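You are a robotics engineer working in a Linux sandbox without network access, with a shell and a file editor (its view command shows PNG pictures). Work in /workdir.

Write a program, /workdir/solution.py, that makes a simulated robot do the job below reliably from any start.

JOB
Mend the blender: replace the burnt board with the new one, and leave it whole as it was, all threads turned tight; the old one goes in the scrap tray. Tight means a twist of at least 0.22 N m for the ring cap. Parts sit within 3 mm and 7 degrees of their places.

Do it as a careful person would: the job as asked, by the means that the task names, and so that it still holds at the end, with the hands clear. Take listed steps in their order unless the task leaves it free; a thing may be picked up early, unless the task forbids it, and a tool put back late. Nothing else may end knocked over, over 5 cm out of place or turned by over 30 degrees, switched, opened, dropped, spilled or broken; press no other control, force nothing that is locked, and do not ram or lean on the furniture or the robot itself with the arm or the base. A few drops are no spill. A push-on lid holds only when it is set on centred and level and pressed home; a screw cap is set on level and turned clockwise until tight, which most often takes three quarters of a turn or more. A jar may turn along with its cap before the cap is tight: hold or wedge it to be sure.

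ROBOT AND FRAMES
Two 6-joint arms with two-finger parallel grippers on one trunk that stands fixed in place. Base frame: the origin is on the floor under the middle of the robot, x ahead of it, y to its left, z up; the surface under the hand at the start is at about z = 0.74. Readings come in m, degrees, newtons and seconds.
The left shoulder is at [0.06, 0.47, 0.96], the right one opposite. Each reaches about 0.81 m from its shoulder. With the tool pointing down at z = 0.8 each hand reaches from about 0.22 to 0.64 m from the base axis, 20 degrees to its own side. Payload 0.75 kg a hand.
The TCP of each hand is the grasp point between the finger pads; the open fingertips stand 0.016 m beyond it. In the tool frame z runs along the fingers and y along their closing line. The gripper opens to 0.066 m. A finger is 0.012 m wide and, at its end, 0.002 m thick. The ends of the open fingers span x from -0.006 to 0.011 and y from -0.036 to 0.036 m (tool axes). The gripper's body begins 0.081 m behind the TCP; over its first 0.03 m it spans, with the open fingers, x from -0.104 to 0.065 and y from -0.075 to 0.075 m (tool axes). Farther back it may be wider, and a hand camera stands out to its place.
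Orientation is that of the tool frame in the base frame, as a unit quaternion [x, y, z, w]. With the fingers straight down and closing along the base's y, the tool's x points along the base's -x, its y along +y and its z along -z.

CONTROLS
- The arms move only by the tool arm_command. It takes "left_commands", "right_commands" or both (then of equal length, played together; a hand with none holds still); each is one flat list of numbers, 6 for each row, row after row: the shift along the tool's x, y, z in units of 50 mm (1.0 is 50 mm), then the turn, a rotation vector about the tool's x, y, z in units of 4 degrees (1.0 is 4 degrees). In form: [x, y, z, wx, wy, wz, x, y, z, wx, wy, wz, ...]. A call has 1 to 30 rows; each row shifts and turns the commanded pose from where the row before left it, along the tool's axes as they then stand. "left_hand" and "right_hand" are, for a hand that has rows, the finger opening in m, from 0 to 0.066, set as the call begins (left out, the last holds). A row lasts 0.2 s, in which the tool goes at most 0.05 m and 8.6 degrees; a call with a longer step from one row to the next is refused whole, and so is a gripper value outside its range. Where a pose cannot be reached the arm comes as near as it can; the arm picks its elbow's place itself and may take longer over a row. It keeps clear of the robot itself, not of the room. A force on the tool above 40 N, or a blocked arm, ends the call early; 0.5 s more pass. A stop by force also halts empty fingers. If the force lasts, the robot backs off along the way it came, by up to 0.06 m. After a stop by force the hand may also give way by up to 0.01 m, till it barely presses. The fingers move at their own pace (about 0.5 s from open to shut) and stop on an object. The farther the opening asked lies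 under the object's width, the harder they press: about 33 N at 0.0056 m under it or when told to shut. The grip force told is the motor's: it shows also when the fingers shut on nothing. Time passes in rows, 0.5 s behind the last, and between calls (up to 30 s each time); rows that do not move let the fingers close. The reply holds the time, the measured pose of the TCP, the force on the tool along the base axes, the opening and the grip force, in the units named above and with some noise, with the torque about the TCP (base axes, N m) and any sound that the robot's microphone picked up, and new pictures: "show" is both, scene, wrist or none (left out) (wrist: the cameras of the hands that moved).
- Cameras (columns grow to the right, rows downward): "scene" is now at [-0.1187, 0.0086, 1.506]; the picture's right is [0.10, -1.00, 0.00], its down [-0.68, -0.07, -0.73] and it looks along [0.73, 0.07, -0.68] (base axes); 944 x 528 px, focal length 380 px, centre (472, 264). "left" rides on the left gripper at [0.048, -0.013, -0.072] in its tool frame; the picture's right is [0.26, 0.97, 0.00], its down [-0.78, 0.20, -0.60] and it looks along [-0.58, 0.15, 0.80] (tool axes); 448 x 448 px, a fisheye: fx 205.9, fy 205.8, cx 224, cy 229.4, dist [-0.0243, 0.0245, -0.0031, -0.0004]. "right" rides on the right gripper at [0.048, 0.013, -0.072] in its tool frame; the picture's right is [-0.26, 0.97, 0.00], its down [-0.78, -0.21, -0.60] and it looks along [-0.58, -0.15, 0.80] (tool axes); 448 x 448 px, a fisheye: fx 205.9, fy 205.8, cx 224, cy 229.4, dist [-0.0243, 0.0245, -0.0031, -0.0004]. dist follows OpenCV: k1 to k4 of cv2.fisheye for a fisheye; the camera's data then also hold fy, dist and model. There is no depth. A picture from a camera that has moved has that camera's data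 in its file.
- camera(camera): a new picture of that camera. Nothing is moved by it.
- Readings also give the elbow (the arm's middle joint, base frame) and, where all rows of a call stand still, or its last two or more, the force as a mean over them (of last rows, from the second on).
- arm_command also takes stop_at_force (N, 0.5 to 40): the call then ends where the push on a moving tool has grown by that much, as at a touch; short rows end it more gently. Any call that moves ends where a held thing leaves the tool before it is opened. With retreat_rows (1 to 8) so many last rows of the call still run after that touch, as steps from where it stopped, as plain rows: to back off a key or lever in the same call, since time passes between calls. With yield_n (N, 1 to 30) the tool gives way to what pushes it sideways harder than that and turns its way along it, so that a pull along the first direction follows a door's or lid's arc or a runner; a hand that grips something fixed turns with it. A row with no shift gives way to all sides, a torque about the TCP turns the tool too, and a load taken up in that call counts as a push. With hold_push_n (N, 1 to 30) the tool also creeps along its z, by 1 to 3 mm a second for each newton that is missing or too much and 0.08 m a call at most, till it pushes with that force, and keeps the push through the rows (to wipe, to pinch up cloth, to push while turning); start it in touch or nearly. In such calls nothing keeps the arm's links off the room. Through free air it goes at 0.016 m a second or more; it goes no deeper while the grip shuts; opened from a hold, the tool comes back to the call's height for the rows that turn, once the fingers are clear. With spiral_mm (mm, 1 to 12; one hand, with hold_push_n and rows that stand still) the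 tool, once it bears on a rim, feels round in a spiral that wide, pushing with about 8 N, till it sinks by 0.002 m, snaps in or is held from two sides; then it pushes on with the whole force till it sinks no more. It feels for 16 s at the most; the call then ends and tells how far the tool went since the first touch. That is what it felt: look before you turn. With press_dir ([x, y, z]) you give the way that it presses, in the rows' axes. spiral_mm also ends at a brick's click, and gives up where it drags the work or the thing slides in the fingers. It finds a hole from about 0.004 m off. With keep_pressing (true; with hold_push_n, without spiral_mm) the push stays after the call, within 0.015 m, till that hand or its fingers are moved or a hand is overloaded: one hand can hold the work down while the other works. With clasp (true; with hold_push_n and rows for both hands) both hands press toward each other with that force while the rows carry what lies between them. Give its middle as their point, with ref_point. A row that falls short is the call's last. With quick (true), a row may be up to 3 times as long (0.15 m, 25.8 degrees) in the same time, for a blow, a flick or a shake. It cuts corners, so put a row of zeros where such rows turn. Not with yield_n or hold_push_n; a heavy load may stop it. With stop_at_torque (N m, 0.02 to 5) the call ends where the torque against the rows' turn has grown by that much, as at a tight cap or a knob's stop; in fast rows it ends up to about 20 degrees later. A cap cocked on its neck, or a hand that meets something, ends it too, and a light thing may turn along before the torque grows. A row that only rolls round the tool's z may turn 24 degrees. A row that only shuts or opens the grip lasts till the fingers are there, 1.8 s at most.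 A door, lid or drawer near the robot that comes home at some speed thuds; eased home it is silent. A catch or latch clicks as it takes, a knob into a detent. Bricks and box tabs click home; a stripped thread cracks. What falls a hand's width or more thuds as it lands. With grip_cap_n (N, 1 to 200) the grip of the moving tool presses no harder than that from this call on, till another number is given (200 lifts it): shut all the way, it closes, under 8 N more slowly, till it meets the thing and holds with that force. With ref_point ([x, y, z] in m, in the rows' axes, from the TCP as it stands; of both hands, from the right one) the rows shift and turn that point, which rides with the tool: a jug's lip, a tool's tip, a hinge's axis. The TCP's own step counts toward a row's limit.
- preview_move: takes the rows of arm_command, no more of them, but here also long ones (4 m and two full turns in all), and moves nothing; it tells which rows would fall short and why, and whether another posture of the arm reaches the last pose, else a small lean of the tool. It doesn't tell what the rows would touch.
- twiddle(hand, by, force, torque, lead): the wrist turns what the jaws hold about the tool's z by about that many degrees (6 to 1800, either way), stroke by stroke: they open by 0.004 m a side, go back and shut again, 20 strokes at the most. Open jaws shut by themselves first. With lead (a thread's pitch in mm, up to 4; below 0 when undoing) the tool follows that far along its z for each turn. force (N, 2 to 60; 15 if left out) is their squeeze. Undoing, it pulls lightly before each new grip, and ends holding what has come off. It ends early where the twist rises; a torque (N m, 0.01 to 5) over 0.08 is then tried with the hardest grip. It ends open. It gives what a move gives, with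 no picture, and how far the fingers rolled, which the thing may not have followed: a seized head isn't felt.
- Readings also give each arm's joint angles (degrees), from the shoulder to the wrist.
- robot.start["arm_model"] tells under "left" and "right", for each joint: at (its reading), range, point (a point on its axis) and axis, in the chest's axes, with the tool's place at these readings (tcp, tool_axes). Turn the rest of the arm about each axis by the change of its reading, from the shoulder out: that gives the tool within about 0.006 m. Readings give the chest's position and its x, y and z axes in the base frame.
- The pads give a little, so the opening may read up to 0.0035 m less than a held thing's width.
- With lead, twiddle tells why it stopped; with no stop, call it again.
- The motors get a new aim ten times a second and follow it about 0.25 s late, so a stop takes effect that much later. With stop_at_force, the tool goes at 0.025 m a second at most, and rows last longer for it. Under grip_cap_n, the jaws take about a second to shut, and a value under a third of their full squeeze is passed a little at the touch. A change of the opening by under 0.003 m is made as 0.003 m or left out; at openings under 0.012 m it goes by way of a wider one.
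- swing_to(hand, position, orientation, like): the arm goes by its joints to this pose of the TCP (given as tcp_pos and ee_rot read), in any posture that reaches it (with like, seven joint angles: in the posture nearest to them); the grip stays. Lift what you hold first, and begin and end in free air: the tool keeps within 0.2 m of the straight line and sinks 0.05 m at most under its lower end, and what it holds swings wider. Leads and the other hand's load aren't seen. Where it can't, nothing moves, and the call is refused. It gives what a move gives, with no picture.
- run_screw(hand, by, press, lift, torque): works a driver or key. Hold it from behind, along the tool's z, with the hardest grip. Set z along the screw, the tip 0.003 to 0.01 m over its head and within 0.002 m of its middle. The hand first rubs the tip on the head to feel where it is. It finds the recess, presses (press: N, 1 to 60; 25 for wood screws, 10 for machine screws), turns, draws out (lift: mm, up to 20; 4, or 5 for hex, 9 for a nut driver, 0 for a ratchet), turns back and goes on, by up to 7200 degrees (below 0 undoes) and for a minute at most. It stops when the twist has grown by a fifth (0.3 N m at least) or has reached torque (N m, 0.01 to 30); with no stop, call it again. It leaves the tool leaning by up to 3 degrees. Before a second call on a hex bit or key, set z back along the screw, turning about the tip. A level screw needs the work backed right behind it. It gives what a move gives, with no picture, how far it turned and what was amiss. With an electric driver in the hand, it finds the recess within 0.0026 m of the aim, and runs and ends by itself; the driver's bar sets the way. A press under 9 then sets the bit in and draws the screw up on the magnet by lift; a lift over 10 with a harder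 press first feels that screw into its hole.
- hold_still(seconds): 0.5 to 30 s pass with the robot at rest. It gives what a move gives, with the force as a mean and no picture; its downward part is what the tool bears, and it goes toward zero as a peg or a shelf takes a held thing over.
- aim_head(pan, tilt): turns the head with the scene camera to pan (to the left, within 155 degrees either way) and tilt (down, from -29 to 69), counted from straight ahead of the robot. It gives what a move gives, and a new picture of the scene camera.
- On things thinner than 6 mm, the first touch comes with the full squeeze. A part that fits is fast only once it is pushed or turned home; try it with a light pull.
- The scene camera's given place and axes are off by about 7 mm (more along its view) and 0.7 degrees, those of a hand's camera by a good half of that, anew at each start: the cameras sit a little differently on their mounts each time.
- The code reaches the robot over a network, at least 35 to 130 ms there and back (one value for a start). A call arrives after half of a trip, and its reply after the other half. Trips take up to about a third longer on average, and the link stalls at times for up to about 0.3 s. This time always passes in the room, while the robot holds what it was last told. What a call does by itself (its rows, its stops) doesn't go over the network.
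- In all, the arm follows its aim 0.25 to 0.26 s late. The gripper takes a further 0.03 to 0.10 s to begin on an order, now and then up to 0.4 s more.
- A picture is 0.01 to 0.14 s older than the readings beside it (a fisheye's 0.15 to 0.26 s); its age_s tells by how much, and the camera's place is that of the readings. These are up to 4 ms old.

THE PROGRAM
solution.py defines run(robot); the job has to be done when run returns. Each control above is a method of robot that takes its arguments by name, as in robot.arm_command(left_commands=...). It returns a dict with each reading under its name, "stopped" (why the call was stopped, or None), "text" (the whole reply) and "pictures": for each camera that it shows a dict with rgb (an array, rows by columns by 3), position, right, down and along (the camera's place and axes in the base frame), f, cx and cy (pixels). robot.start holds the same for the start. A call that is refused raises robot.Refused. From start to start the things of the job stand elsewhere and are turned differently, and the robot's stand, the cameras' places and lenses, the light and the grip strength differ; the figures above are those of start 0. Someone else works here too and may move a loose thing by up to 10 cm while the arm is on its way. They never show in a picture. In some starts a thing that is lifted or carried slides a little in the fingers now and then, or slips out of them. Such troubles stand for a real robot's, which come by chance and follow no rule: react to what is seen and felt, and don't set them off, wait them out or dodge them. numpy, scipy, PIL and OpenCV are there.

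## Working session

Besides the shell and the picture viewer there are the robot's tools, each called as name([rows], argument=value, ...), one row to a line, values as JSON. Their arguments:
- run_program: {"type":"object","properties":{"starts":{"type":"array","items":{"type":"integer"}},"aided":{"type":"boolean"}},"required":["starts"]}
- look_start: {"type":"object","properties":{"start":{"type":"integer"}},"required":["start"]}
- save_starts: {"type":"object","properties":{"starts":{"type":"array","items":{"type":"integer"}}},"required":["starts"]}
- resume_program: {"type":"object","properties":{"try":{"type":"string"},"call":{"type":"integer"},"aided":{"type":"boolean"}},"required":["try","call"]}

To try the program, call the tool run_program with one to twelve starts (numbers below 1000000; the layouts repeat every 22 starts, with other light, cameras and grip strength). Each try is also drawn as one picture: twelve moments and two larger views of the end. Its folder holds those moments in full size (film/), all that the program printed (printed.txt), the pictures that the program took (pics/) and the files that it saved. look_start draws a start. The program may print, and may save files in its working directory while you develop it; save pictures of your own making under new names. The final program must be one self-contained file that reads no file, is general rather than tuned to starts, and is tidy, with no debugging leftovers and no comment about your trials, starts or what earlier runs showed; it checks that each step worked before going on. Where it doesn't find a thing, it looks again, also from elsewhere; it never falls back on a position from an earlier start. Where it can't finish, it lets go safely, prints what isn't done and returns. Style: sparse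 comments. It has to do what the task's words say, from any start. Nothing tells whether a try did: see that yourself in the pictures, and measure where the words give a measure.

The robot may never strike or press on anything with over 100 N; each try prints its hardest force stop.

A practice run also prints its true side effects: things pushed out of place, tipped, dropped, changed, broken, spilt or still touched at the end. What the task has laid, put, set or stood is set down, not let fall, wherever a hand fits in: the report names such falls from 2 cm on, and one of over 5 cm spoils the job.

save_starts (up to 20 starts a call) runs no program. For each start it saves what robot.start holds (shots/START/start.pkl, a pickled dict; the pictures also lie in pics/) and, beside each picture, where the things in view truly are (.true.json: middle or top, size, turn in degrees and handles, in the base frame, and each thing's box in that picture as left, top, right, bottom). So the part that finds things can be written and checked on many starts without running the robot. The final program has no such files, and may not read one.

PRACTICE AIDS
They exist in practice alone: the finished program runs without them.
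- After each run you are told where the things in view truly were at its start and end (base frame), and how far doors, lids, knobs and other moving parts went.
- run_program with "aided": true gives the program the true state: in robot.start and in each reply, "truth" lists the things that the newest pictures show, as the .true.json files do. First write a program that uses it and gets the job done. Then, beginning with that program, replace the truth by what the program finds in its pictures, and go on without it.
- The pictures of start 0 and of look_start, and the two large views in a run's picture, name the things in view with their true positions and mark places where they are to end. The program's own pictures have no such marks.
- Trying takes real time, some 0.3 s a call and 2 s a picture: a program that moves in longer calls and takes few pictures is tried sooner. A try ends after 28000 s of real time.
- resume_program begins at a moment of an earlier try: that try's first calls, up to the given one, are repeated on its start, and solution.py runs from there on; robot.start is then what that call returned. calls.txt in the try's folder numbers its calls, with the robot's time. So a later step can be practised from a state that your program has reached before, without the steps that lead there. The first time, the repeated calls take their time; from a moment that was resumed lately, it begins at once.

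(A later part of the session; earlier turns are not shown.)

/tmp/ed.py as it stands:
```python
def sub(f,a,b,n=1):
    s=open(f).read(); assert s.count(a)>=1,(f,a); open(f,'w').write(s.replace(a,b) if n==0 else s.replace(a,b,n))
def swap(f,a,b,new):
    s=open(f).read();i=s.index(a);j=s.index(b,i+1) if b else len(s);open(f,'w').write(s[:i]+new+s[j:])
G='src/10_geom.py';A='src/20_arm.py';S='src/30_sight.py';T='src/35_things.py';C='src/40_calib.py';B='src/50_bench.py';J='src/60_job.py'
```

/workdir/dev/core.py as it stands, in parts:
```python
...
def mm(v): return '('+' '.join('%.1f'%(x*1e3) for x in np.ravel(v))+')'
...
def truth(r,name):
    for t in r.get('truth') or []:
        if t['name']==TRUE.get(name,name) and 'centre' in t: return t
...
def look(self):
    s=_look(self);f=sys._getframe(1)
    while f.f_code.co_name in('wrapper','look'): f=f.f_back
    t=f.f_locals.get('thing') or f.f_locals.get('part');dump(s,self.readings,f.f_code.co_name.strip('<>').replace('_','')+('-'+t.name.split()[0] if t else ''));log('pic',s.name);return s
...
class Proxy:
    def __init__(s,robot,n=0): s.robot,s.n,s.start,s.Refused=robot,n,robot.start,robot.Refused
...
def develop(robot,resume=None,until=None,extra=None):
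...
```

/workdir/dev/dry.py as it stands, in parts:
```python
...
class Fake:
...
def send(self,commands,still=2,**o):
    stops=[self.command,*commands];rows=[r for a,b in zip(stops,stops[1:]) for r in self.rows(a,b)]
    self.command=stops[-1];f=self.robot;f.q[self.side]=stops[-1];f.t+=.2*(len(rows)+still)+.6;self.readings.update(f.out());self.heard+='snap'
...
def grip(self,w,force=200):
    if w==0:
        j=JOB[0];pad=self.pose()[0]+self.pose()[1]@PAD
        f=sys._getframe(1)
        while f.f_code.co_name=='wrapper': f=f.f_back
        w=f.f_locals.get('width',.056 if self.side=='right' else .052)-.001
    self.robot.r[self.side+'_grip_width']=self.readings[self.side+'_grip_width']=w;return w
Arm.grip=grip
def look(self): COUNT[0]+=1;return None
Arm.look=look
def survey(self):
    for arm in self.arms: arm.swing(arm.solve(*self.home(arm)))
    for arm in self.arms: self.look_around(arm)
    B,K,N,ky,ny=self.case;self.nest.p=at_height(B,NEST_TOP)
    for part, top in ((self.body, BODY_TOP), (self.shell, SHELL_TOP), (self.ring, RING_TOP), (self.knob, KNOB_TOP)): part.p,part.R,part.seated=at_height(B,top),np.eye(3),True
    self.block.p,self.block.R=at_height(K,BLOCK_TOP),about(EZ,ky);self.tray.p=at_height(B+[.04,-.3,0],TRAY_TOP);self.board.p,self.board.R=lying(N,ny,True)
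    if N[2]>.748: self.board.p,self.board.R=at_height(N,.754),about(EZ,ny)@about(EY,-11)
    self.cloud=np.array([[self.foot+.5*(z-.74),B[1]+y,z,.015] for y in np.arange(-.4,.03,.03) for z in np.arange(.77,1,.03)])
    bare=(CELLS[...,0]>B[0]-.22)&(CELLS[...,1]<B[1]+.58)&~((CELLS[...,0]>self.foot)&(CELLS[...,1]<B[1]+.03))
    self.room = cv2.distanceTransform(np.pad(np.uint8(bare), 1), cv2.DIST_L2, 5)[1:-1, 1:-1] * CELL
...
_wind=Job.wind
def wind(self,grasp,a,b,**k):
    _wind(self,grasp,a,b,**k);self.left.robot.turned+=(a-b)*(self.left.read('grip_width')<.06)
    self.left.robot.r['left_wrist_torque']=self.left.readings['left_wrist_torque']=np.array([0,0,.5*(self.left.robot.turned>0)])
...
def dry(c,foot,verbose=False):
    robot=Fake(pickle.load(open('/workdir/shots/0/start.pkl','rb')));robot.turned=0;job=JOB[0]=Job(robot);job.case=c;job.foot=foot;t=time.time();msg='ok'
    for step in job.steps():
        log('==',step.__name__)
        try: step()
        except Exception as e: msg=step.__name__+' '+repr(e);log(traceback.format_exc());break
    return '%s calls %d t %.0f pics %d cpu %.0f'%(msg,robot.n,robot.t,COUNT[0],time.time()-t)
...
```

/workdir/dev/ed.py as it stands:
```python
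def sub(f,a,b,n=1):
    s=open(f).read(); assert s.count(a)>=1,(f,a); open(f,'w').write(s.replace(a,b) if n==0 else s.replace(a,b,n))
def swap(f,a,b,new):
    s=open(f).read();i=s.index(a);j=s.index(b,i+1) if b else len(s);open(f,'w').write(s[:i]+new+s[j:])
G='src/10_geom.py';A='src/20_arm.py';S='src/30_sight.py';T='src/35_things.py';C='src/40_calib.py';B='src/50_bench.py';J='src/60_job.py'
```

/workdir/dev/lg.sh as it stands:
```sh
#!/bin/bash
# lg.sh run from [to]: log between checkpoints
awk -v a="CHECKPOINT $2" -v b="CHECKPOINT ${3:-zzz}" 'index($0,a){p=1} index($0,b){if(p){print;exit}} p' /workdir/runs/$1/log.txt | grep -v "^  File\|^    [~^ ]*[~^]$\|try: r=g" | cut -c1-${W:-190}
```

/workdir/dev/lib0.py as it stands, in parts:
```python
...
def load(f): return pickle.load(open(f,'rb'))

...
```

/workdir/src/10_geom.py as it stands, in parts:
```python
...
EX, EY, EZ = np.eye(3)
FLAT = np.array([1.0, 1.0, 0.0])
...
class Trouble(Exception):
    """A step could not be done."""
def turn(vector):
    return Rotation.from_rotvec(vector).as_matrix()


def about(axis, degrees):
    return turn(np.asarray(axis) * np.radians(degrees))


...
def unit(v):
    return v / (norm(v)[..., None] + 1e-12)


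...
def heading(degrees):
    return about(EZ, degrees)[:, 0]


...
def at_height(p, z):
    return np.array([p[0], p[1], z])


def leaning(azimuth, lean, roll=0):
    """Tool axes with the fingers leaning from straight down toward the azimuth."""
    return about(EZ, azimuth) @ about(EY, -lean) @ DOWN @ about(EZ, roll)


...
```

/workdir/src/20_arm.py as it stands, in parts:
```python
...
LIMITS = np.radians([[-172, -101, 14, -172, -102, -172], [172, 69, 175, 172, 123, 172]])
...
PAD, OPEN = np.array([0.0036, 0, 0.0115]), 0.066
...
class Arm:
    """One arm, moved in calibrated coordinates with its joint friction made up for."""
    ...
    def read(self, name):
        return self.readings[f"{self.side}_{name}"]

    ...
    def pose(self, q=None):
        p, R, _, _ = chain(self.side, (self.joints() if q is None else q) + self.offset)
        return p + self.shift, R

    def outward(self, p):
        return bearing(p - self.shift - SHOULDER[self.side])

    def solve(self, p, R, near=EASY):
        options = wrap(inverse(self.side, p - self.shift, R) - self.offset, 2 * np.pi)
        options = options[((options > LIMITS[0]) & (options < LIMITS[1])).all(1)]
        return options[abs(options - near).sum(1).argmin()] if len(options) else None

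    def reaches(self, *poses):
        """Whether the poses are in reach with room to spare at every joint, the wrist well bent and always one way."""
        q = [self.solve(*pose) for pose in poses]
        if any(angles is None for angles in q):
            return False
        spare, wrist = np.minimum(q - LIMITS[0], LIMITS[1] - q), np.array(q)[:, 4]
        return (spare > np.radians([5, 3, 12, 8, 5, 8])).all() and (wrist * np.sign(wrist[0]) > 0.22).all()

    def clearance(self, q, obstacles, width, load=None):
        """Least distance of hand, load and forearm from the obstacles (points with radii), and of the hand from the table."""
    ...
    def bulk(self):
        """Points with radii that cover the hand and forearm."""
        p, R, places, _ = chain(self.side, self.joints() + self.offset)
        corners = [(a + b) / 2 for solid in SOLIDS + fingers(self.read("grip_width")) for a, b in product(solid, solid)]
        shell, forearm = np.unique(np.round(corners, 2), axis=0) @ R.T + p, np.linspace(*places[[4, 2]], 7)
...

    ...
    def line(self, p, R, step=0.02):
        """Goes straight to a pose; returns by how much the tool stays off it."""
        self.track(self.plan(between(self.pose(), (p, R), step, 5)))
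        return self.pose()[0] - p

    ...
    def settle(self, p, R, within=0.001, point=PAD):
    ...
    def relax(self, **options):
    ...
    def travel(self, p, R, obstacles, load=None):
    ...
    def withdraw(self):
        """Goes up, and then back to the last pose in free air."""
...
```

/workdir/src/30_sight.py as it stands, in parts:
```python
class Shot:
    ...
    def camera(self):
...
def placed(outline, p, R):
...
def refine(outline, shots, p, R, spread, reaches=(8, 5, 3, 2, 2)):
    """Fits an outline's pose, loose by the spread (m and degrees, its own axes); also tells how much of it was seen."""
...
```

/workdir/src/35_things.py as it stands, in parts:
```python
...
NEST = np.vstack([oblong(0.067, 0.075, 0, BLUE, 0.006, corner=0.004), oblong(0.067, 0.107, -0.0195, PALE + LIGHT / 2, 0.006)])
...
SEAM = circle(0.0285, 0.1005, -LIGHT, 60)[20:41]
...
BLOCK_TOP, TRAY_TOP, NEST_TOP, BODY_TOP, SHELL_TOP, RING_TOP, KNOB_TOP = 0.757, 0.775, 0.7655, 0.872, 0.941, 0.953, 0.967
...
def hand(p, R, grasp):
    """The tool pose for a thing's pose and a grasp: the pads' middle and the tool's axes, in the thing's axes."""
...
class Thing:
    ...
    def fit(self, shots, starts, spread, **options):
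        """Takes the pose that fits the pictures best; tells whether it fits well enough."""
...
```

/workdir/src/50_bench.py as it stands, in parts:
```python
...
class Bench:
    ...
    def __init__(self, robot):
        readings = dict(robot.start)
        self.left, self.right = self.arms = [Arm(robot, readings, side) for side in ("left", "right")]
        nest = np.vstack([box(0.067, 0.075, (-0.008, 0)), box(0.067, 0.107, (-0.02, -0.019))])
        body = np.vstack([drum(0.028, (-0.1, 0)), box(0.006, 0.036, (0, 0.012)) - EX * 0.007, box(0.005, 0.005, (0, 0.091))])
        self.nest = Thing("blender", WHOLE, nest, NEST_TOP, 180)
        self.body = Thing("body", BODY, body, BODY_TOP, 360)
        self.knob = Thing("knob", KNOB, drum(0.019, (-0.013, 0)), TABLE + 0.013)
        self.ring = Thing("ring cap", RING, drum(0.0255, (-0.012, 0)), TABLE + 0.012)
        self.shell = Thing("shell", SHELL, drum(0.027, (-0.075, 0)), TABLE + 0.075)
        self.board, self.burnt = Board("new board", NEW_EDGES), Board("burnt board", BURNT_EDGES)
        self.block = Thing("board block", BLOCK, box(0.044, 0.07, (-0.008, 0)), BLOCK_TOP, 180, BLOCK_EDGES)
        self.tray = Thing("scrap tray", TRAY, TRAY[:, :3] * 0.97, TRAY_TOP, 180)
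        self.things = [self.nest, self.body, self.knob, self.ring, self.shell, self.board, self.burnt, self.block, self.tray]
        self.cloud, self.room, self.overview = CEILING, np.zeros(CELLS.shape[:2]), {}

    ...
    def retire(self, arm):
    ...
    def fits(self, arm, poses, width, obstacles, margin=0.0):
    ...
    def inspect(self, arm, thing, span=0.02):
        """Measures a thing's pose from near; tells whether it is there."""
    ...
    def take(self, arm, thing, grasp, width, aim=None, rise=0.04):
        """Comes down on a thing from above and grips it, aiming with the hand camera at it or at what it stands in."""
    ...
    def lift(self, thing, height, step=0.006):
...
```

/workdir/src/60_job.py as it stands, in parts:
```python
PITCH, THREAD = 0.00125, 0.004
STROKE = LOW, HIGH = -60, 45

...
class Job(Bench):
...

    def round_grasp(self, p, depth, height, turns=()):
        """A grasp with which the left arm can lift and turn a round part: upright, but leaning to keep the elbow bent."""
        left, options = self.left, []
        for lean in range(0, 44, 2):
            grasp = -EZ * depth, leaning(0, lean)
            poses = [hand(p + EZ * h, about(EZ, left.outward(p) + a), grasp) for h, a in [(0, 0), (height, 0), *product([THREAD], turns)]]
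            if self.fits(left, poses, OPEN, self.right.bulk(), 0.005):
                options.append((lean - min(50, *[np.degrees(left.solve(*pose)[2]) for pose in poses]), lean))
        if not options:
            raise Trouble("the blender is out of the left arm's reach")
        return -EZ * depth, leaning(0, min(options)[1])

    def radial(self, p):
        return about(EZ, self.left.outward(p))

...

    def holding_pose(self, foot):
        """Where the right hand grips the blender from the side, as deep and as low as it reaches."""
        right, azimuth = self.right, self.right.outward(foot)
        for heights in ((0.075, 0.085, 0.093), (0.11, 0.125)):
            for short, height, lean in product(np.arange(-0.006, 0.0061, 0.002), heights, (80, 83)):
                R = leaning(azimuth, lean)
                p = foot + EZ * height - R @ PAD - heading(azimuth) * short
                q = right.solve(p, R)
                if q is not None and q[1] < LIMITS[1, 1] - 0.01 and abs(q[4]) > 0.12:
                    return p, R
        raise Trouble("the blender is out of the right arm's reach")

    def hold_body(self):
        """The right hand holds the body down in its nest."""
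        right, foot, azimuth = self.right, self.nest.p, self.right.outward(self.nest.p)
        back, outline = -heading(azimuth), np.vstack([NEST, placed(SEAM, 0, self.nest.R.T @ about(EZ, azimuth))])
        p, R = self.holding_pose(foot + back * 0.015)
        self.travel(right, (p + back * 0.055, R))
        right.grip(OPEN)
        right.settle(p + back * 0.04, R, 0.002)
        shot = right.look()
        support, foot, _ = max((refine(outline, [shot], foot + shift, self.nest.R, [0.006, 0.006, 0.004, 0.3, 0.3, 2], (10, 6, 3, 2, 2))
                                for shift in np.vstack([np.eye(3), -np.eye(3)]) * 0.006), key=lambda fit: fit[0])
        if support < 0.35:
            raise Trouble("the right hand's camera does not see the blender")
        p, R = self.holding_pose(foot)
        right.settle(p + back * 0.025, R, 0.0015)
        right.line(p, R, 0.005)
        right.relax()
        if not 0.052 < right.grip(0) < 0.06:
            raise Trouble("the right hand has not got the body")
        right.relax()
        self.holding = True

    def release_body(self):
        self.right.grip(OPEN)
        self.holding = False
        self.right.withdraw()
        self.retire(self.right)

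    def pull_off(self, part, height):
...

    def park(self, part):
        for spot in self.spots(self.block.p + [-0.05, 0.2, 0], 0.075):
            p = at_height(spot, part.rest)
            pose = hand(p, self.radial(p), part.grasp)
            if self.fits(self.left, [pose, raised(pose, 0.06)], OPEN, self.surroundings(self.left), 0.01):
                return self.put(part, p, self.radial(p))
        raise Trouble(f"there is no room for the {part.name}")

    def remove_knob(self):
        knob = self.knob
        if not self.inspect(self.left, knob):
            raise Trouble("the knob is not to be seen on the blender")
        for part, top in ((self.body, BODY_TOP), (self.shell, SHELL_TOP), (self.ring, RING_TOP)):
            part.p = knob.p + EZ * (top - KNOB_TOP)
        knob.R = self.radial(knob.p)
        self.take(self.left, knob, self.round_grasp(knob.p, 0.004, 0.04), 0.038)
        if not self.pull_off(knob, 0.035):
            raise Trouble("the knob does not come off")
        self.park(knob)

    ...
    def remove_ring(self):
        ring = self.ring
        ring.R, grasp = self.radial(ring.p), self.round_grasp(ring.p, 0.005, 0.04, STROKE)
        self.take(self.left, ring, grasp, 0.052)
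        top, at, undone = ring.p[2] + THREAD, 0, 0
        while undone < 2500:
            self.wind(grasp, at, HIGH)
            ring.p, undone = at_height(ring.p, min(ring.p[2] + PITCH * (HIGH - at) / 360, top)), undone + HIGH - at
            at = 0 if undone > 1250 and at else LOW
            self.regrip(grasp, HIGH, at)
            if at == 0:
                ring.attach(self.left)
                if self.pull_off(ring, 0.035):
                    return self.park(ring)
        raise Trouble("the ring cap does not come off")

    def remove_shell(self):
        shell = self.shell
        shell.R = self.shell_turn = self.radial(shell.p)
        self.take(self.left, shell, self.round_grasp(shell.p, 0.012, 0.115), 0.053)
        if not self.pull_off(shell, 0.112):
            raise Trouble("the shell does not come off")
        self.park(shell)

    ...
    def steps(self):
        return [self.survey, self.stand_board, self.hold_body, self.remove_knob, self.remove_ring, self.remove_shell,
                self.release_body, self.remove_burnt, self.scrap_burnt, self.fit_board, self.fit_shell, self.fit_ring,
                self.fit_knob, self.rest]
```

```bash
cd /workdir && cat > /tmp/t.py <<'E'
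import sys;sys.path.insert(0,'/workdir/dev')
from core import *
import dry
robot=dry.Fake(pickle.load(open('/workdir/shots/0/start.pkl','rb')));job=Job(robot);r=job.right;L=job.left
for xy,ll in[((.42,.07),14),((.47,.17),0),((.52,.17),16),((.47,.07),26),((.42,.22),0),((.47,.22),0)]:
    foot=np.array([*xy,NEST_TOP]);az=r.outward(foot);print(xy)
    for h in(.06,.075,.09,.11,.125):
        o=[]
        for lean in(72,80,90,98):
            R=leaning(az,lean);best=None
            for short in np.arange(-.006,.03,.002):
                q=r.solve(foot+EZ*h-R@PAD-heading(az)*short,R)
                if q is not None and q[1]<LIMITS[1,1]-.01: best=short;break
            if best is None: o.append('   -   ');continue
            r.send([q]);b=r.bulk();g=(-EZ*.005,leaning(0,ll));p=np.array([*xy,RING_TOP])
            c=min(L.clearance(L.solve(*hand(p,about(EZ,L.outward(p)+a),g)),b,OPEN) for a in np.arange(-60,46,15))
            o.append('l%d s%3d j5 %3d c%3d'%(lean,round(best*1e3),np.degrees(q[4]),c*1e3))
        print('  ',h,*o,sep=' | ')
E
python /tmp/t.py
```

```text
(0.42, 0.07)
   | 0.06 | l72 s -6 j5 -31 c -9 | l80 s -6 j5 -43 c  6 | l90 s -6 j5 -57 c 28 | l98 s -6 j5 -66 c 41
   | 0.075 | l72 s -6 j5 -29 c-17 | l80 s -6 j5 -41 c -1 | l90 s -6 j5 -55 c 21 | l98 s -6 j5 -65 c 34
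   | 0.09 | l72 s -6 j5 -28 c-20 | l80 s -6 j5 -40 c-10 | l90 s -6 j5 -54 c 13 | l98 s -6 j5 -64 c 28
   | 0.11 | l72 s -6 j5 -25 c-27 | l80 s -6 j5 -38 c-21 | l90 s -6 j5 -52 c  2 | l98 s -6 j5 -63 c 19
   | 0.125 | l72 s -6 j5 -23 c-23 | l80 s -6 j5 -36 c-23 | l90 s -6 j5 -51 c -2 | l98 s -6 j5 -61 c 12
(0.47, 0.17)
   | 0.06 | l72 s -6 j5  -8 c -9 | l80 s -6 j5 -20 c  7 | l90 s 14 j5 -38 c 42 |    -   
   | 0.075 | l72 s -6 j5  -7 c-18 | l80 s -6 j5 -19 c  0 | l90 s  2 j5 -34 c 25 | l98 s 28 j5 -50 c 57
   | 0.09 | l72 s -6 j5  -6 c-20 | l80 s -6 j5 -18 c -9 | l90 s -6 j5 -31 c 15 | l98 s 14 j5 -46 c 43
   | 0.11 | l72 s -6 j5  -4 c-29 | l80 s -6 j5 -17 c-17 | l90 s -6 j5 -30 c  4 | l98 s  0 j5 -41 c 25
   | 0.125 | l72 s -6 j5  -3 c-21 | l80 s -6 j5 -15 c-20 | l90 s -6 j5 -29 c -3 | l98 s -6 j5 -39 c 15
(0.52, 0.17)
   | 0.06 | l72 s 14 j5  -6 c  1 | l80 s 20 j5 -19 c 23 |    -    |    -   
   | 0.075 | l72 s  8 j5  -3 c-10 | l80 s 12 j5 -16 c 10 |    -    |    -   
   | 0.09 | l72 s  2 j5   0 c-21 | l80 s  6 j5 -13 c -2 | l90 s 20 j5 -31 c 22 |    -   
   | 0.11 | l72 s -4 j5   4 c-29 | l80 s -2 j5  -9 c-19 | l90 s 10 j5 -27 c  9 | l98 s 28 j5 -41 c 33
   | 0.125 | l72 s -6 j5   6 c-23 | l80 s -6 j5  -7 c-23 | l90 s  2 j5 -23 c  2 | l98 s 18 j5 -38 c 20
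(0.47, 0.07)
   | 0.06 | l72 s -6 j5 -26 c-10 | l80 s -6 j5 -38 c  1 | l90 s -6 j5 -51 c 21 | l98 s -6 j5 -61 c 38
   | 0.075 | l72 s -6 j5 -24 c-18 | l80 s -6 j5 -36 c -7 | l90 s -6 j5 -50 c 13 | l98 s -6 j5 -60 c 30
   | 0.09 | l72 s -6 j5 -23 c-23 | l80 s -6 j5 -35 c-14 | l90 s -6 j5 -49 c  5 | l98 s -6 j5 -59 c 22
   | 0.11 | l72 s -6 j5 -21 c-24 | l80 s -6 j5 -33 c-24 | l90 s -6 j5 -47 c -4 | l98 s -6 j5 -58 c 13
   | 0.125 | l72 s -6 j5 -19 c-21 | l80 s -6 j5 -31 c-25 | l90 s -6 j5 -46 c -6 | l98 s -6 j5 -56 c  7
(0.42, 0.22)
   | 0.06 | l72 s  4 j5  -6 c -1 | l80 s 10 j5 -19 c 18 |    -    |    -   
   | 0.075 | l72 s -2 j5  -3 c-15 | l80 s  2 j5 -16 c  4 | l90 s 20 j5 -34 c 41 |    -   
   | 0.09 | l72 s -6 j5   0 c-20 | l80 s -4 j5 -13 c -5 | l90 s 10 j5 -31 c 25 |    -   
   | 0.11 | l72 s -6 j5   1 c-29 | l80 s -6 j5 -11 c-18 | l90 s  0 j5 -27 c  7 | l98 s 18 j5 -41 c 39
   | 0.125 | l72 s -6 j5   2 c-21 | l80 s -6 j5 -10 c-21 | l90 s -6 j5 -24 c -5 | l98 s 10 j5 -38 c 24
(0.47, 0.22)
   | 0.06 | l72 s 28 j5  -5 c 16 |    -    |    -    |    -   
   | 0.075 | l72 s 22 j5  -2 c  2 | l80 s 28 j5 -17 c 23 |    -    |    -   
   | 0.09 | l72 s 18 j5   0 c -8 | l80 s 20 j5 -13 c 11 |    -    |    -   
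   | 0.11 | l72 s 12 j5   3 c-22 | l80 s 12 j5  -9 c -5 | l90 s 24 j5 -27 c 23 |    -   
   | 0.125 | l72 s  8 j5   6 c-21 | l80 s  8 j5  -6 c -9 | l90 s 16 j5 -23 c 15 |    -   
```

```bash
cd /workdir && grep CHECKPOINT runs/044_start6/log.txt runs/044_start4/log.txt && python - <<'E'
import sys;sys.path.insert(0,'dev')
from ed import *
swap(J,"    def round_grasp(","    def radial(",'''    def round_grasp(self, p, depth, height, turns=()):
        """A grasp with which the left arm can lift and turn a round part: upright, but leaning to keep the elbow bent."""
        left, other, options = self.left, self.right.bulk(), []
        for lean, swing in product(range(0, 44, 4), (0, -25, -50) if self.holding else [0]):
            grasp = -EZ * depth, leaning(swing, lean)
            poses = [hand(p + EZ * h, about(EZ, left.outward(p) + a), grasp) for h, a in [(0, 0), (height, 0), *product([THREAD], turns)]]
            if self.fits(left, poses, 0.056, other, 0.002):
                options.append((lean - swing / 10 - min(50, *[np.degrees(left.solve(*pose)[2]) for pose in poses]), grasp))
        if not options:
            raise Trouble("the blender is out of the left arm's reach")
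        return min(options, key=lambda option: option[0])[1]

''')
sub(J,"STROKE = LOW, HIGH = -60, 45","STROKE = LOW, HIGH = -60, 60")
E
cat > solution.py <<'E'
import sys; sys.path.insert(0,'/workdir/dev')
from core import *
def st(job,tag):
    L=job.left;L.send([],show='scene');r=L.readings;b=truth(r,'body');k=truth(r,'knob')
    print(tag,mm(L.pose()[0]),L.read('wrist_force'),'body',b and (b['centre'],b['tilt'],b['foot_top_z']),'knob',k and (k['centre'],k['tilt']),L.heard)
def extra(job,robot):
    L=job.left;knob=job.knob
    job.inspect(L,knob);knob.R=job.radial(knob.p)
    job.take(L,knob,job.round_grasp(knob.p,.004,.04),.038);st(job,'gripped')
    p,R=L.pose();u=heading(L.outward(p)+90);axis=np.cross(EZ,u)
    for d in(.003,.006,.009,.012,.015,.018,.021):
        L.line(p+u*d,turn(axis*d/.21)@R,.002);st(job,'side %g'%d)
        if abs(np.dot(L.read('wrist_force'),u))>6: break
    for h in(.003,.006,.009,.012):
        L.line(p+u*(d+h*d/.21)+EZ*h,turn(axis*d/.21)@R,.002);st(job,'up %g'%h)
    L.line(p+u*d*.3+EZ*.02,R,.002);st(job,'end')
def run(robot): develop(robot,resume=('044_start6','hold_body'),until='hold_body',extra=extra)
E
python -c "import solution"
```

```text
runs/044_start6/log.txt:== CHECKPOINT survey call 0 t 0.0 real 0 cpu 0
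runs/044_start6/log.txt:== CHECKPOINT stand_board call 85 t 223.3 real 93 cpu 9
runs/044_start6/log.txt:== CHECKPOINT hold_body call 177 t 427.6 real 171 cpu 14
runs/044_start6/log.txt:== CHECKPOINT remove_knob call 189 t 451.5 real 179 cpu 14
runs/044_start6/log.txt:== CHECKPOINT remove_ring call 228 t 529.0 real 236 cpu 14
runs/044_start4/log.txt:== CHECKPOINT survey call 0 t 0.0 real 0 cpu 0
runs/044_start4/log.txt:== CHECKPOINT stand_board call 85 t 218.8 real 93 cpu 10
runs/044_start4/log.txt:== CHECKPOINT hold_body call 185 t 405.5 real 172 cpu 13
runs/044_start4/log.txt:== CHECKPOINT remove_knob call 195 t 426.8 real 180 cpu 13
runs/044_start4/log.txt:== CHECKPOINT remove_ring call 236 t 503.6 real 255 cpu 13
```

resume_program(try="044_start6", call=177, aided=true)

```text
start 6: the program ran to its end; ended at 515 s after 50 calls; force stops 0; side effects: rw knob is still touched; picture: runs/051_start6/film.png
truly, at the start (base frame, m): new board middle [0.481, 0.225, 0.744], turned 4.0 degrees; handle shell middle [0.42, 0.12, 0.903], turned -90.0 degrees; ring cap middle [0.42, 0.12, 0.947], turned -90.0 degrees; top knob middle [0.42, 0.12, 0.96], turned -90.0 degrees; scrap tray top [0.46, -0.18, 0.744], turned -90.0 degrees; blender body middle [0.42, 0.12, 0.854], turned -90.0 degrees; scrap tray middle [0.46, -0.18, 0.757], turned -90.0 degrees; board block middle [0.48, 0.32, 0.748], turned -90.0 degrees
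truly, at the end (base frame, m): new board middle [0.483, 0.319, 0.771], turned 88.0 degrees; handle shell middle [0.42, 0.12, 0.903], turned -90.0 degrees; ring cap middle [0.42, 0.12, 0.947], turned -90.0 degrees; top knob middle [0.425, 0.124, 0.984], turned -90.0 degrees; scrap tray top [0.46, -0.18, 0.744], turned -90.0 degrees; blender body middle [0.42, 0.12, 0.854], turned -90.0 degrees; board block middle [0.479, 0.319, 0.748], turned -92.0 degrees; leaflet middle [0.72, -0.077, 0.873], turned -86.0 degrees; scrap tray middle [0.46, -0.18, 0.757], turned -90.0 degrees
gripped (421.5 116.5 977.3) [-0.1, 0.9, -0.3] body ([0.42, 0.12, 0.855], 0, [0.746, 0.963]) knob ([0.42, 0.12, 0.96], 0) 
side 0.003 (423.3 118.4 977.2) [-1.1, -0.2, -0.3] body ([0.421, 0.121, 0.855], 1, [0.746, 0.964]) knob ([0.422, 0.122, 0.96], 1) 
side 0.006 (425.1 120.8 978.3) [-5.5, 4.7, -4.2] body ([0.422, 0.122, 0.856], 1, [0.746, 0.965]) knob ([0.424, 0.124, 0.961], 2) 
side 0.009 (427.7 121.8 977.7) [-3.7, 2.6, 3.3] body ([0.423, 0.122, 0.855], 2, [0.745, 0.965]) knob ([0.426, 0.125, 0.961], 2) 
side 0.012 (429.7 124.3 977.5) [-11.1, 8.3, -0.1] body ([0.424, 0.123, 0.855], 3, [0.745, 0.966]) knob ([0.428, 0.127, 0.961], 3) 
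side 0.015 (430.6 125.6 977.8) [6.4, -7.2, -0.2] body ([0.424, 0.124, 0.855], 3, [0.745, 0.966]) knob ([0.429, 0.128, 0.961], 4) 
side 0.018 (430.7 125.8 980.7) [1.4, -3.9, -3.7] body ([0.424, 0.124, 0.855], 3, [0.745, 0.966]) knob ([0.429, 0.128, 0.964], 5) heard: pop
side 0.021 (431.4 126.5 978.9) [1.5, -5.8, 10.1] body ([0.424, 0.124, 0.855], 3, [0.745, 0.966]) knob ([0.429, 0.129, 0.962], 6) heard: pop
up 0.003 (431.9 125.9 979.8) [-7.8, 3.3, -0.8] body ([0.425, 0.124, 0.855], 3, [0.745, 0.966]) knob ([0.429, 0.128, 0.963], 6) heard: pop
up 0.006 (430.7 127.5 983.9) [9.2, -11.0, 0.1] body ([0.424, 0.125, 0.855], 3, [0.745, 0.966]) knob ([0.428, 0.13, 0.967], 6) heard: pop
up 0.009 (436.7 131.7 987.4) [-9.8, 8.2, -3.6] body ([0.42, 0.12, 0.854], 0, [0.746, 0.963]) knob ([0.435, 0.134, 0.97], 5) heard: pop
up 0.012 (438.1 133.5 990.2) [5.7, -5.2, -2.2] body ([0.42, 0.12, 0.854], 0, [0.746, 0.963]) knob ([0.436, 0.136, 0.973], 5) heard: pop
end (425.9 121.0 1001.2) [-0.6, 0.6, -3.7] body ([0.42, 0.12, 0.854], 0, [0.746, 0.963]) knob ([0.425, 0.124, 0.984], 0) heard: pop
DONE 515.2 227 3
```

```bash
cd /workdir
python - <<'E'
import sys;sys.path.insert(0,'dev')
from ed import *
swap(J,"    def holding_pose(","    def park(",'''    def holding_pose(self, foot):
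        """Where the right hand grips the blender from the side, as deep, low and level as it reaches."""
        right, azimuth = self.right, self.right.outward(foot)
        for short, height, lean in product((-0.005, -0.001, 0.003, 0.005), (0.075, 0.09, 0.108), (90, 86, 82)):
            R = leaning(azimuth, lean)
            p = foot + EZ * height - R @ PAD - heading(azimuth) * short
            q = right.solve(p, R)
            if q is not None and q[1] < LIMITS[1, 1] - 0.01 and q[4] < -0.18:
                return p, R
        return None

    def hold_body(self):
        """The right hand holds the body down in its nest, if it reaches that far."""
        right, foot, azimuth = self.right, self.nest.p, self.right.outward(self.nest.p)
        back, outline = -heading(azimuth), np.vstack([NEST, placed(SEAM, 0, self.nest.R.T @ about(EZ, azimuth))])
        pose = self.holding_pose(foot + back * 0.012)
        if not pose:
            return
        self.travel(right, (pose[0] + back * 0.058, pose[1]))
        right.grip(OPEN)
        right.settle(pose[0] + back * 0.043, pose[1], 0.002)
        shot, spread = right.look(), [0.006, 0.006, 0.004, 0.3, 0.3, 2]
        support, foot, _ = max((refine(outline, [shot], foot + shift, self.nest.R, spread, (10, 6, 3, 2, 2))
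                                for shift in np.vstack([np.eye(3), -np.eye(3)]) * 0.006), key=lambda fit: fit[0])
        pose = self.holding_pose(foot)
        if pose and support > 0.35:
            right.settle(pose[0] + back * 0.025, pose[1], 0.0015)
            right.line(*pose, 0.005)
            right.relax()
            self.holding = 0.052 < right.grip(0) < 0.06
            right.relax()
        if not self.holding:
            self.release_body()

    def release_body(self):
        self.right.grip(OPEN)
        self.holding = False
        self.right.withdraw()
        self.retire(self.right)

    def pull_off(self, part, below, aside=0.0):
        """Lifts a part a little and, if the one below it stays, right off; tells whether it came."""
        left = self.left
        p, R = left.pose()
        for shift in (aside, aside + EZ * 0.013, EZ * 0.013):
            short = -left.line(p + shift, R, 0.002)[2]
        shot = left.look()
        near = below.outline[:, :3] @ below.R.T @ unit((shot.camera()[0] - below.p) * FLAT) > 0.015
        support = refine(below.outline[near], [shot], below.p, below.R, [0.002, 0.002, 0.001, 0.3, 0.3, 0], (6, 3, 2))[0]
        if short > 0.006 or support < 0.5:
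            left.line(p, R, 0.003)
            return False
        self.lift(part, 0.023)
        return True

''')
swap(J,"    def remove_knob(","    def wind(",'''    def sight_axis(self, top):
        """Measures the blender's topmost part from near, and by it the others."""
        if not self.inspect(self.left, top):
            raise Trouble(f"the {top.name} is not to be seen on the blender")
        shift = top.p - at_height(self.body.p, self.body.p[2] + self.tops[top] - BODY_TOP)
        for part in self.tops:
            if part.seated and part is not top:
                part.p = part.p + shift
        top.R = self.radial(top.p)

    def remove_knob(self):
        """Pulls the knob off; a body that is not held is wedged in its nest by a push to the side."""
        knob = self.knob
        self.sight_axis(knob)
        self.take(self.left, knob, self.round_grasp(knob.p, 0.004, 0.04), 0.038)
        if not self.pull_off(knob, self.ring, knob.R[:, 1] * (0 if self.holding else 0.017)):
            raise Trouble("the knob does not come off")
        self.park(knob)

''')
sub(J,'''        ring = self.ring
        ring.R, grasp = self.radial(ring.p), self.round_grasp(ring.p, 0.005, 0.04, STROKE)
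''','''        ring = self.ring
        self.sight_axis(ring)
        grasp = self.round_grasp(ring.p, 0.005, 0.04, STROKE)
''')
sub(J,"if self.pull_off(ring, 0.035):","if self.pull_off(ring, self.shell):")
sub(J,'''        if not self.pull_off(shell, 0.112):
            raise Trouble("the shell does not come off")
''','''        self.lift(shell, 0.012, 0.002)
        self.lift(shell, 0.1)
''')
sub(J,'''self.remove_knob, self.remove_ring, self.remove_shell,
                self.release_body, self.remove_burnt,''','''self.remove_knob, self.release_body, self.remove_ring,
                self.remove_shell, self.remove_burnt,''')
sub(B,'''        self.cloud, self.room''','''        self.tops = {self.body: BODY_TOP, self.shell: SHELL_TOP, self.ring: RING_TOP, self.knob: KNOB_TOP}
        self.cloud, self.room''')
sub(B,"for part, top in ((self.body, BODY_TOP), (self.shell, SHELL_TOP), (self.ring, RING_TOP), (self.knob, KNOB_TOP)):","for part, top in self.tops.items():")
s=open('dev/dry.py').read()
s=s.replace("def look(self): COUNT[0]+=1;return None","class FS:\n    def __init__(s,a): s.c=a.pose()[0]+a.pose()[1]@a.eye[0]\n    def camera(s): return s.c,0\ndef look(self): COUNT[0]+=1;return FS(self)")
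open('dev/dry.py','w').write(s)
E
cat > solution.py <<'E'
import sys; sys.path.insert(0,'/workdir/dev')
from core import *
def run(robot): develop(robot)
E
python dev/dry.py 0 4 9 12 17 6
```

```text
0 [0.42 0.07] [ 0.519 -0.025] 126.0 ok calls 503 t 1271 pics 89 cpu 10
4 [0.52 0.17] [0.637 0.351] -24.0 ok calls 498 t 1215 pics 87 cpu 7
9 [0.47 0.07] [0.51  0.174] -31.0 ok calls 497 t 1228 pics 87 cpu 7
12 [0.42 0.22] [0.395 0.411] 203.0 ok calls 469 t 1176 pics 81 cpu 6
17 [0.37 0.12] [ 0.364 -0.015] 259.0 ok calls 497 t 1247 pics 87 cpu 7
6 [0.42 0.12] [0.481 0.225] 94.0 ok calls 497 t 1256 pics 87 cpu 8
```

run_program(starts=[0,4,6,9], aided=true)

```text
start 0: the program ran to its end; ended at 892 s after 412 calls; force stops 0; side effects: rw cap is still touched; picture: runs/052_start0/film.png
truly, at the start (base frame, m): new board middle [0.519, -0.025, 0.744], turned 36.0 degrees; handle shell middle [0.42, 0.07, 0.903], turned -90.0 degrees; ring cap middle [0.42, 0.07, 0.947], turned -90.0 degrees; top knob middle [0.42, 0.07, 0.96], turned -90.0 degrees; scrap tray top [0.46, -0.23, 0.744], turned -90.0 degrees; blender body middle [0.42, 0.07, 0.854], turned -90.0 degrees; scrap tray middle [0.46, -0.23, 0.757], turned -90.0 degrees
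truly, at the end (base frame, m): new board middle [0.484, 0.27, 0.771], turned 89.0 degrees; handle shell middle [0.429, 0.067, 0.904], turned -91.0 degrees; ring cap middle [0.432, 0.066, 0.951], turned 86.0 degrees; top knob middle [0.427, 0.462, 0.746], turned -43.0 degrees; scrap tray top [0.46, -0.23, 0.744], turned -90.0 degrees; blender body middle [0.426, 0.068, 0.855], turned -90.0 degrees; board block middle [0.48, 0.27, 0.748], turned -91.0 degrees; leaflet middle [0.697, -0.11, 0.873], turned -87.0 degrees; scrap tray middle [0.46, -0.23, 0.757], turned -90.0 degrees
FAILED in remove_ring Trouble('the left arm stopped: stopped in row 14 (left hand): the held thing left the tool; the commanded pose is now the measured one')

start 4: the program ran to its end; ended at 449 s after 219 calls; force stops 0; side effects: rw shell is still touched; rw knob is still touched; picture: runs/052_start4/film.png
truly, at the start (base frame, m): new board middle [0.637, 0.351, 0.75], turned -114.0 degrees; handle shell middle [0.52, 0.17, 0.903], turned -90.0 degrees; ring cap middle [0.52, 0.17, 0.947], turned -90.0 degrees; top knob middle [0.52, 0.17, 0.96], turned -90.0 degrees; scrap tray top [0.56, -0.13, 0.744], turned -90.0 degrees; blender body middle [0.52, 0.17, 0.854], turned -90.0 degrees
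truly, at the end (base frame, m): new board middle [0.658, 0.349, 0.771], turned 76.0 degrees; handle shell middle [0.522, 0.171, 0.904], turned -90.0 degrees; ring cap middle [0.522, 0.171, 0.947], turned -90.0 degrees; top knob middle [0.523, 0.171, 0.962], turned -90.0 degrees; scrap tray top [0.56, -0.13, 0.744], turned -90.0 degrees; blender body middle [0.521, 0.171, 0.855], turned -90.0 degrees; board block middle [0.654, 0.35, 0.748], turned -104.0 degrees; leaflet middle [0.778, 0.064, 0.873], turned -85.0 degrees; scrap tray middle [0.56, -0.13, 0.757], turned -90.0 degrees
FAILED in remove_knob Trouble('the knob does not come off')

start 6: the program ran to its end; ended at 876 s after 411 calls; force stops 0; side effects: rw cap is still touched; rw cap does not stay where it was left; picture: runs/052_start6/film.png
truly, at the start (base frame, m): new board middle [0.481, 0.225, 0.744], turned 4.0 degrees; handle shell middle [0.42, 0.12, 0.903], turned -90.0 degrees; ring cap middle [0.42, 0.12, 0.947], turned -90.0 degrees; top knob middle [0.42, 0.12, 0.96], turned -90.0 degrees; scrap tray top [0.46, -0.18, 0.744], turned -90.0 degrees; blender body middle [0.42, 0.12, 0.854], turned -90.0 degrees; scrap tray middle [0.46, -0.18, 0.757], turned -90.0 degrees; board block middle [0.48, 0.32, 0.748], turned -90.0 degrees
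truly, at the end (base frame, m): new board middle [0.485, 0.319, 0.771], turned 89.0 degrees; handle shell middle [0.429, 0.117, 0.904], turned -93.0 degrees; ring cap middle [0.432, 0.116, 0.952], turned 90.0 degrees; top knob middle [0.432, 0.522, 0.746], turned -38.0 degrees; scrap tray top [0.46, -0.18, 0.744], turned -90.0 degrees; blender body middle [0.426, 0.118, 0.855], turned -90.0 degrees; board block middle [0.481, 0.32, 0.748], turned -91.0 degrees; scrap tray middle [0.46, -0.18, 0.757], turned -90.0 degrees; leaflet middle [0.72, -0.077, 0.873], turned -86.0 degrees
FAILED in remove_ring Trouble('the left arm stopped: stopped in row 27 (left hand): the held thing left the tool; the commanded pose is now the measured one')

start 9: the program ran to its end; ended at 524 s after 255 calls; force stops 0; side effects: rw body is still touched; picture: runs/052_start9/film.png
truly, at the start (base frame, m): new board middle [0.51, 0.174, 0.744], turned -121.0 degrees; handle shell middle [0.47, 0.07, 0.903], turned -90.0 degrees; ring cap middle [0.47, 0.07, 0.947], turned -90.0 degrees; top knob middle [0.47, 0.07, 0.96], turned -90.0 degrees; scrap tray top [0.51, -0.23, 0.744], turned -90.0 degrees; blender body middle [0.47, 0.07, 0.854], turned -90.0 degrees; board block middle [0.53, 0.27, 0.748], turned -90.0 degrees; scrap tray middle [0.51, -0.23, 0.757], turned -90.0 degrees
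truly, at the end (base frame, m): new board middle [0.534, 0.269, 0.771], turned 90.0 degrees; handle shell middle [0.47, 0.07, 0.904], turned -90.0 degrees; ring cap middle [0.47, 0.07, 0.947], turned -90.0 degrees; top knob middle [0.47, 0.07, 0.96], turned -90.0 degrees; scrap tray top [0.51, -0.23, 0.744], turned -90.0 degrees; blender body middle [0.47, 0.07, 0.855], turned -90.0 degrees; board block middle [0.53, 0.27, 0.748], turned -90.0 degrees; scrap tray middle [0.51, -0.23, 0.757], turned -90.0 degrees; leaflet middle [0.766, -0.199, 0.873], turned -76.0 degrees
FAILED in remove_knob Trouble('the fingers do not get down beside the knob')
```

```bash
cd /workdir && export W=170; dev/lg.sh 052_start0 remove_ring | grep -v "line ->\|grip ->\|60 -60" | head -30; dev/lg.sh 052_start0 remove_ring | tail -22 | head -16; echo -----;  dev/lg.sh 052_start4 remove_knob | tail -32 | head -26; echo ----; dev/lg.sh 052_start9 remove_knob | tail -20 | head -15
```

```text
== CHECKPOINT remove_ring call 291 t 627.4 real 383 cpu 22
inspect ring cap (422.3 67.7 951.5)[yaw -0.6 z [ 0.  0. 90.]] TRUE [0.42, 0.07, 0.947] yaw -90.0 tilt 0 z [0.941, 0.953]
  travel -> l (427.3 88.7 1018.3) err (-1.2 2.2 6.1) q [42. 27. 60. 11. 84. 81.]
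  pic 45
  travel -> l (417.9 65.4 1021.5) err (0.1 2.4 9.5) q [  48.   44.   28.   -1.  108. -102.]
  pic 46
  search [('0.56', '(422.3 67.7 951.5)', 0)]
  refine 0.75 moved (-0.2 0.1 1.8) [-0.1 -0.   0. ]
inspect -> True ring cap (422.1 67.8 953.3)[yaw -0.6 z [ 0.  -0.1 89.9]] TRUE [0.42, 0.07, 0.947] yaw -90.0 tilt 0 z [0.941, 0.953]
take ring cap (422.1 67.8 953.3)[yaw -48.0 z [ 0.  0. 90.]] TRUE [0.42, 0.07, 0.947] yaw -90.0 tilt 0 z [0.941, 0.953]
  travel -> l (423.4 66.3 1000.2) err (0.2 -1.2 -7.7) q [48. 35. 52. -1. 87.  2.]
  pic 47
  glance ring cap (422.1 67.8 953.3)[yaw -48.0 z [ 0.  0. 90.]] TRUE [0.42, 0.07, 0.947] yaw -90.0 tilt 0 z [0.941, 0.953]
    refine 0.84 moved (-0.6 0.7 0.7) [-0.  0. -0.]
  glance -> None ring cap (421.5 68.5 954.1)[yaw -48.0 z [-0. -0. 90.]] TRUE [0.42, 0.07, 0.947] yaw -90.0 tilt 0 z [0.941, 0.953]
  lower (422.8 67.0 961.0)
  lower -> (2.2)
take -> None ring cap (421.5 68.5 954.1)[yaw -48.0 z [-0. -0. 90.]] TRUE [0.42, 0.07, 0.947] yaw -90.0 tilt 0 z [0.941, 0.953]
wind -> 0 60 off (0.1 1.1 2.5) F [-9.5, 12.4, 0.0] Tz -0.08 T6 0.06 lag6 -0.6 w 0.0508
wind -> -60 60 off (0.7 0.7 2.8) F [-11.2, 13.1, 0.7] Tz -0.08 T6 0.09 lag6 -0.6 w 0.0508
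wind -> -60 60 off (0.3 1.1 0.7) F [-9.2, 13.7, -0.7] Tz -0.12 T6 0.11 lag6 -0.6 w 0.0508
wind -> -60 60 off (0.1 1.7 3.1) F [-8.6, 12.4, 0.4] Tz -0.10 T6 0.10 lag6 -0.5 w 0.0508
wind -> -60 60 off (0.6 0.4 1.2) F [-7.2, 10.3, 0.3] Tz -0.08 T6 0.06 lag6 -0.6 w 0.0508
wind -> -60 60 off (-0.1 -0.2 -0.0) F [-8.8, 11.1, -1.0] Tz -0.08 T6 0.03 lag6 -0.5 w 0.0508
wind -> -60 60 off (-0.1 0.6 -0.8) F [-8.6, 11.0, -0.7] Tz -0.10 T6 0.05 lag6 -0.4 w 0.0508
wind -> -60 60 off (-0.3 0.5 0.9) F [-9.8, 12.9, -0.6] Tz -0.13 T6 0.10 lag6 -0.4 w 0.0508
wind -> -60 60 off (-0.3 -1.1 -0.8) F [-10.2, 12.1, 0.3] Tz -0.10 T6 0.02 lag6 -0.2 w 0.0508
wind -> -60 60 off (-0.1 0.1 2.5) F [-10.8, 12.3, 0.8] Tz -0.07 T6 0.04 lag6 -0.7 w 0.0508
wind -> -60 60 off (0.1 0.1 0.2) F [-9.8, 13.4, 0.5] Tz -0.07 T6 0.04 lag6 -0.2 w 0.0508
wind -> 60 0 off (-0.6 -0.4 0.7) F [11.3, -13.2, 2.9] Tz -0.01 T6 0.02 lag6 0.1 w 0.0658
grip -> l (0.066,) 0.0658 0.0N
wind -> 60 0 off (-0.6 -0.4 0.7) F [11.3, -13.2, 2.9] Tz -0.01 T6 0.02 lag6 0.1 w 0.0658
line -> l (422.8 67.0 965.0) err (-0.2 0.2 0.7) F [-4.8, 4.9, 0.7] Tz 0.00
grip -> l (0,) 0.0508 33.2N
pull_off ring cap grasp (-0.3 0.2 -4.2)
  line -> l (422.7 67.4 965.8) err (-0.0 0.0 0.1) F [0.0, -1.3, 0.6] Tz 0.00
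  line -> l (422.7 67.4 978.8) err (-0.5 1.1 -1.0) F [-0.4, 0.9, -5.7] Tz -0.04
  line -> l (422.7 67.4 978.8) err (1.0 -1.0 1.8) F [6.4, -7.4, -0.3] Tz -0.02
  pic 48
  refine 0.47 moved (-0.7 1.3 -0.1) [-0. -0. -0.]
  line -> l (422.7 67.4 965.8) err (0.1 0.1 -0.2) F [-2.0, 2.3, 3.7] Tz -0.02
pull_off -> False ring cap (421.5 68.5 958.1)[yaw -48.0 z [-0. -0. 90.]] TRUE [0.42, 0.07, 0.951] yaw 87.0 tilt 0 z [0.945, 0.957] grasp (-0.3 0.2 -4.2)
!! stopped stopped in row 14 (left hand): the held thing left the tool; the commanded pose is now the measured one
Traceback (most recent call last):
-----
  line -> l (527.5 172.5 1006.3) err (-0.4 -0.7 1.7) F [1.8, -1.1, 4.2] Tz -0.05
  pic 35
  glance knob (526.5 173.1 966.3)[yaw -32.5 z [ 0.  0. 90.]] TRUE [0.522, 0.172, 0.96] yaw -90.0 tilt 1 z [0.953, 0.967]
    refine 0.84 moved (0.9 0.4 -0.0) [-0. -0. -0.]
  glance -> None knob (527.4 173.5 966.2)[yaw -32.5 z [ 0. -0. 90.]] TRUE [0.522, 0.172, 0.96] yaw -90.0 tilt 1 z [0.953, 0.967]
  line -> l (528.3 172.9 992.2) err (1.0 1.1 1.6) F [13.8, -9.0, 3.5] Tz 0.01
  lower (528.3 172.9 974.2)
    line -> l (528.3 172.9 991.0) err (-0.3 0.5 -0.5) F [14.3, -9.9, 2.8] Tz -0.06
    line -> l (528.3 172.9 988.2) err (-0.0 -0.3 -0.5) F [15.1, -8.2, 2.2] Tz -0.03
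    line -> l (528.3 172.9 985.4) err (-0.0 -0.6 1.8) F [13.2, -7.5, 3.2] Tz 0.05
    line -> l (528.3 172.9 982.6) err (0.0 -0.3 -0.7) F [1.9, -0.1, 4.2] Tz -0.03
    line -> l (528.3 172.9 979.8) err (0.2 -0.1 -1.5) F [1.1, -1.0, 3.9] Tz 0.04
    line -> l (528.3 172.9 977.0) err (0.7 0.1 0.2) F [12.1, -6.4, 1.6] Tz -0.02
    line -> l (528.3 172.9 974.2) err (-0.5 0.0 -0.2) F [12.9, -7.5, 2.3] Tz -0.05
  lower -> (-0.2)
  grip -> l (0,) 0.0367 26.8N
take -> None knob (527.4 173.5 966.2)[yaw -32.5 z [ 0. -0. 90.]] TRUE [0.522, 0.172, 0.96] yaw -90.0 tilt 0 z [0.954, 0.967]
pull_off knob grasp (-0.4 -0.3 -4.2)
  line -> l (527.8 172.9 974.0) err (0.0 0.0 0.0) F [-5.4, 4.9, -1.4] Tz -0.02
  !! heard: pop
  line -> l (527.8 172.9 987.0) err (-0.6 0.7 -2.0) F [2.2, -1.4, -5.0] Tz -0.03
  line -> l (527.8 172.9 987.0) err (-0.9 0.4 -0.7) F [-12.4, 7.4, -3.8] Tz -0.01
  pic 36
  refine 0.43 moved (-0.9 -0.1 -0.0) [ 0. -0.  0.]
  line -> l (527.8 172.9 974.0) err (1.0 -0.5 0.7) F [5.1, -4.2, 11.1] Tz 0.07
pull_off -> False knob (527.4 173.5 966.2)[yaw -32.5 z [ 0. -0. 90.]] TRUE [0.522, 0.171, 0.961] yaw -90.0 tilt 1 z [0.955, 0.968] grasp (-0.4 -0.3 -4.2)
----
  glance knob (465.5 70.2 967.6)[yaw -44.6 z [ 0.  0. 90.]] TRUE [0.47, 0.07, 0.96] yaw -90.0 tilt 0 z [0.954, 0.967]
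    refine 0.88 moved (0.4 0.1 -0.2) [-0. -0. -0.]
  glance -> None knob (465.9 70.3 967.4)[yaw -44.6 z [ 0. -0. 90.]] TRUE [0.47, 0.07, 0.96] yaw -90.0 tilt 0 z [0.954, 0.967]
  line -> l (466.1 70.1 993.5) err (-1.0 0.9 1.9) F [11.3, -12.0, 2.5] Tz -0.03
  lower (466.1 70.1 975.5)
    line -> l (466.1 70.1 992.6) err (-0.4 0.7 -4.8) F [-3.6, 2.5, 0.2] Tz 0.04
    line -> l (466.1 70.1 989.7) err (0.4 0.2 2.9) F [11.1, -12.2, 2.5] Tz 0.03
    line -> l (466.1 70.1 986.9) err (0.4 0.2 -1.9) F [-7.7, 7.6, -2.2] Tz -0.07
    line -> l (466.1 70.1 984.0) err (0.5 -0.1 3.0) F [11.7, -9.9, 2.7] Tz -0.02
    line -> l (466.1 70.1 981.2) err (-1.6 1.6 -3.6) F [-4.8, 6.3, -1.7] Tz -0.03
    line -> l (466.1 70.1 978.3) err (-0.3 0.1 1.6) F [-0.4, -0.5, -2.7] Tz 0.00
    line -> l (466.1 70.1 975.5) err (0.7 -0.7 5.2) F [9.3, -9.5, 1.4] Tz 0.01
  lower -> (5.2)
Traceback (most recent call last):
```

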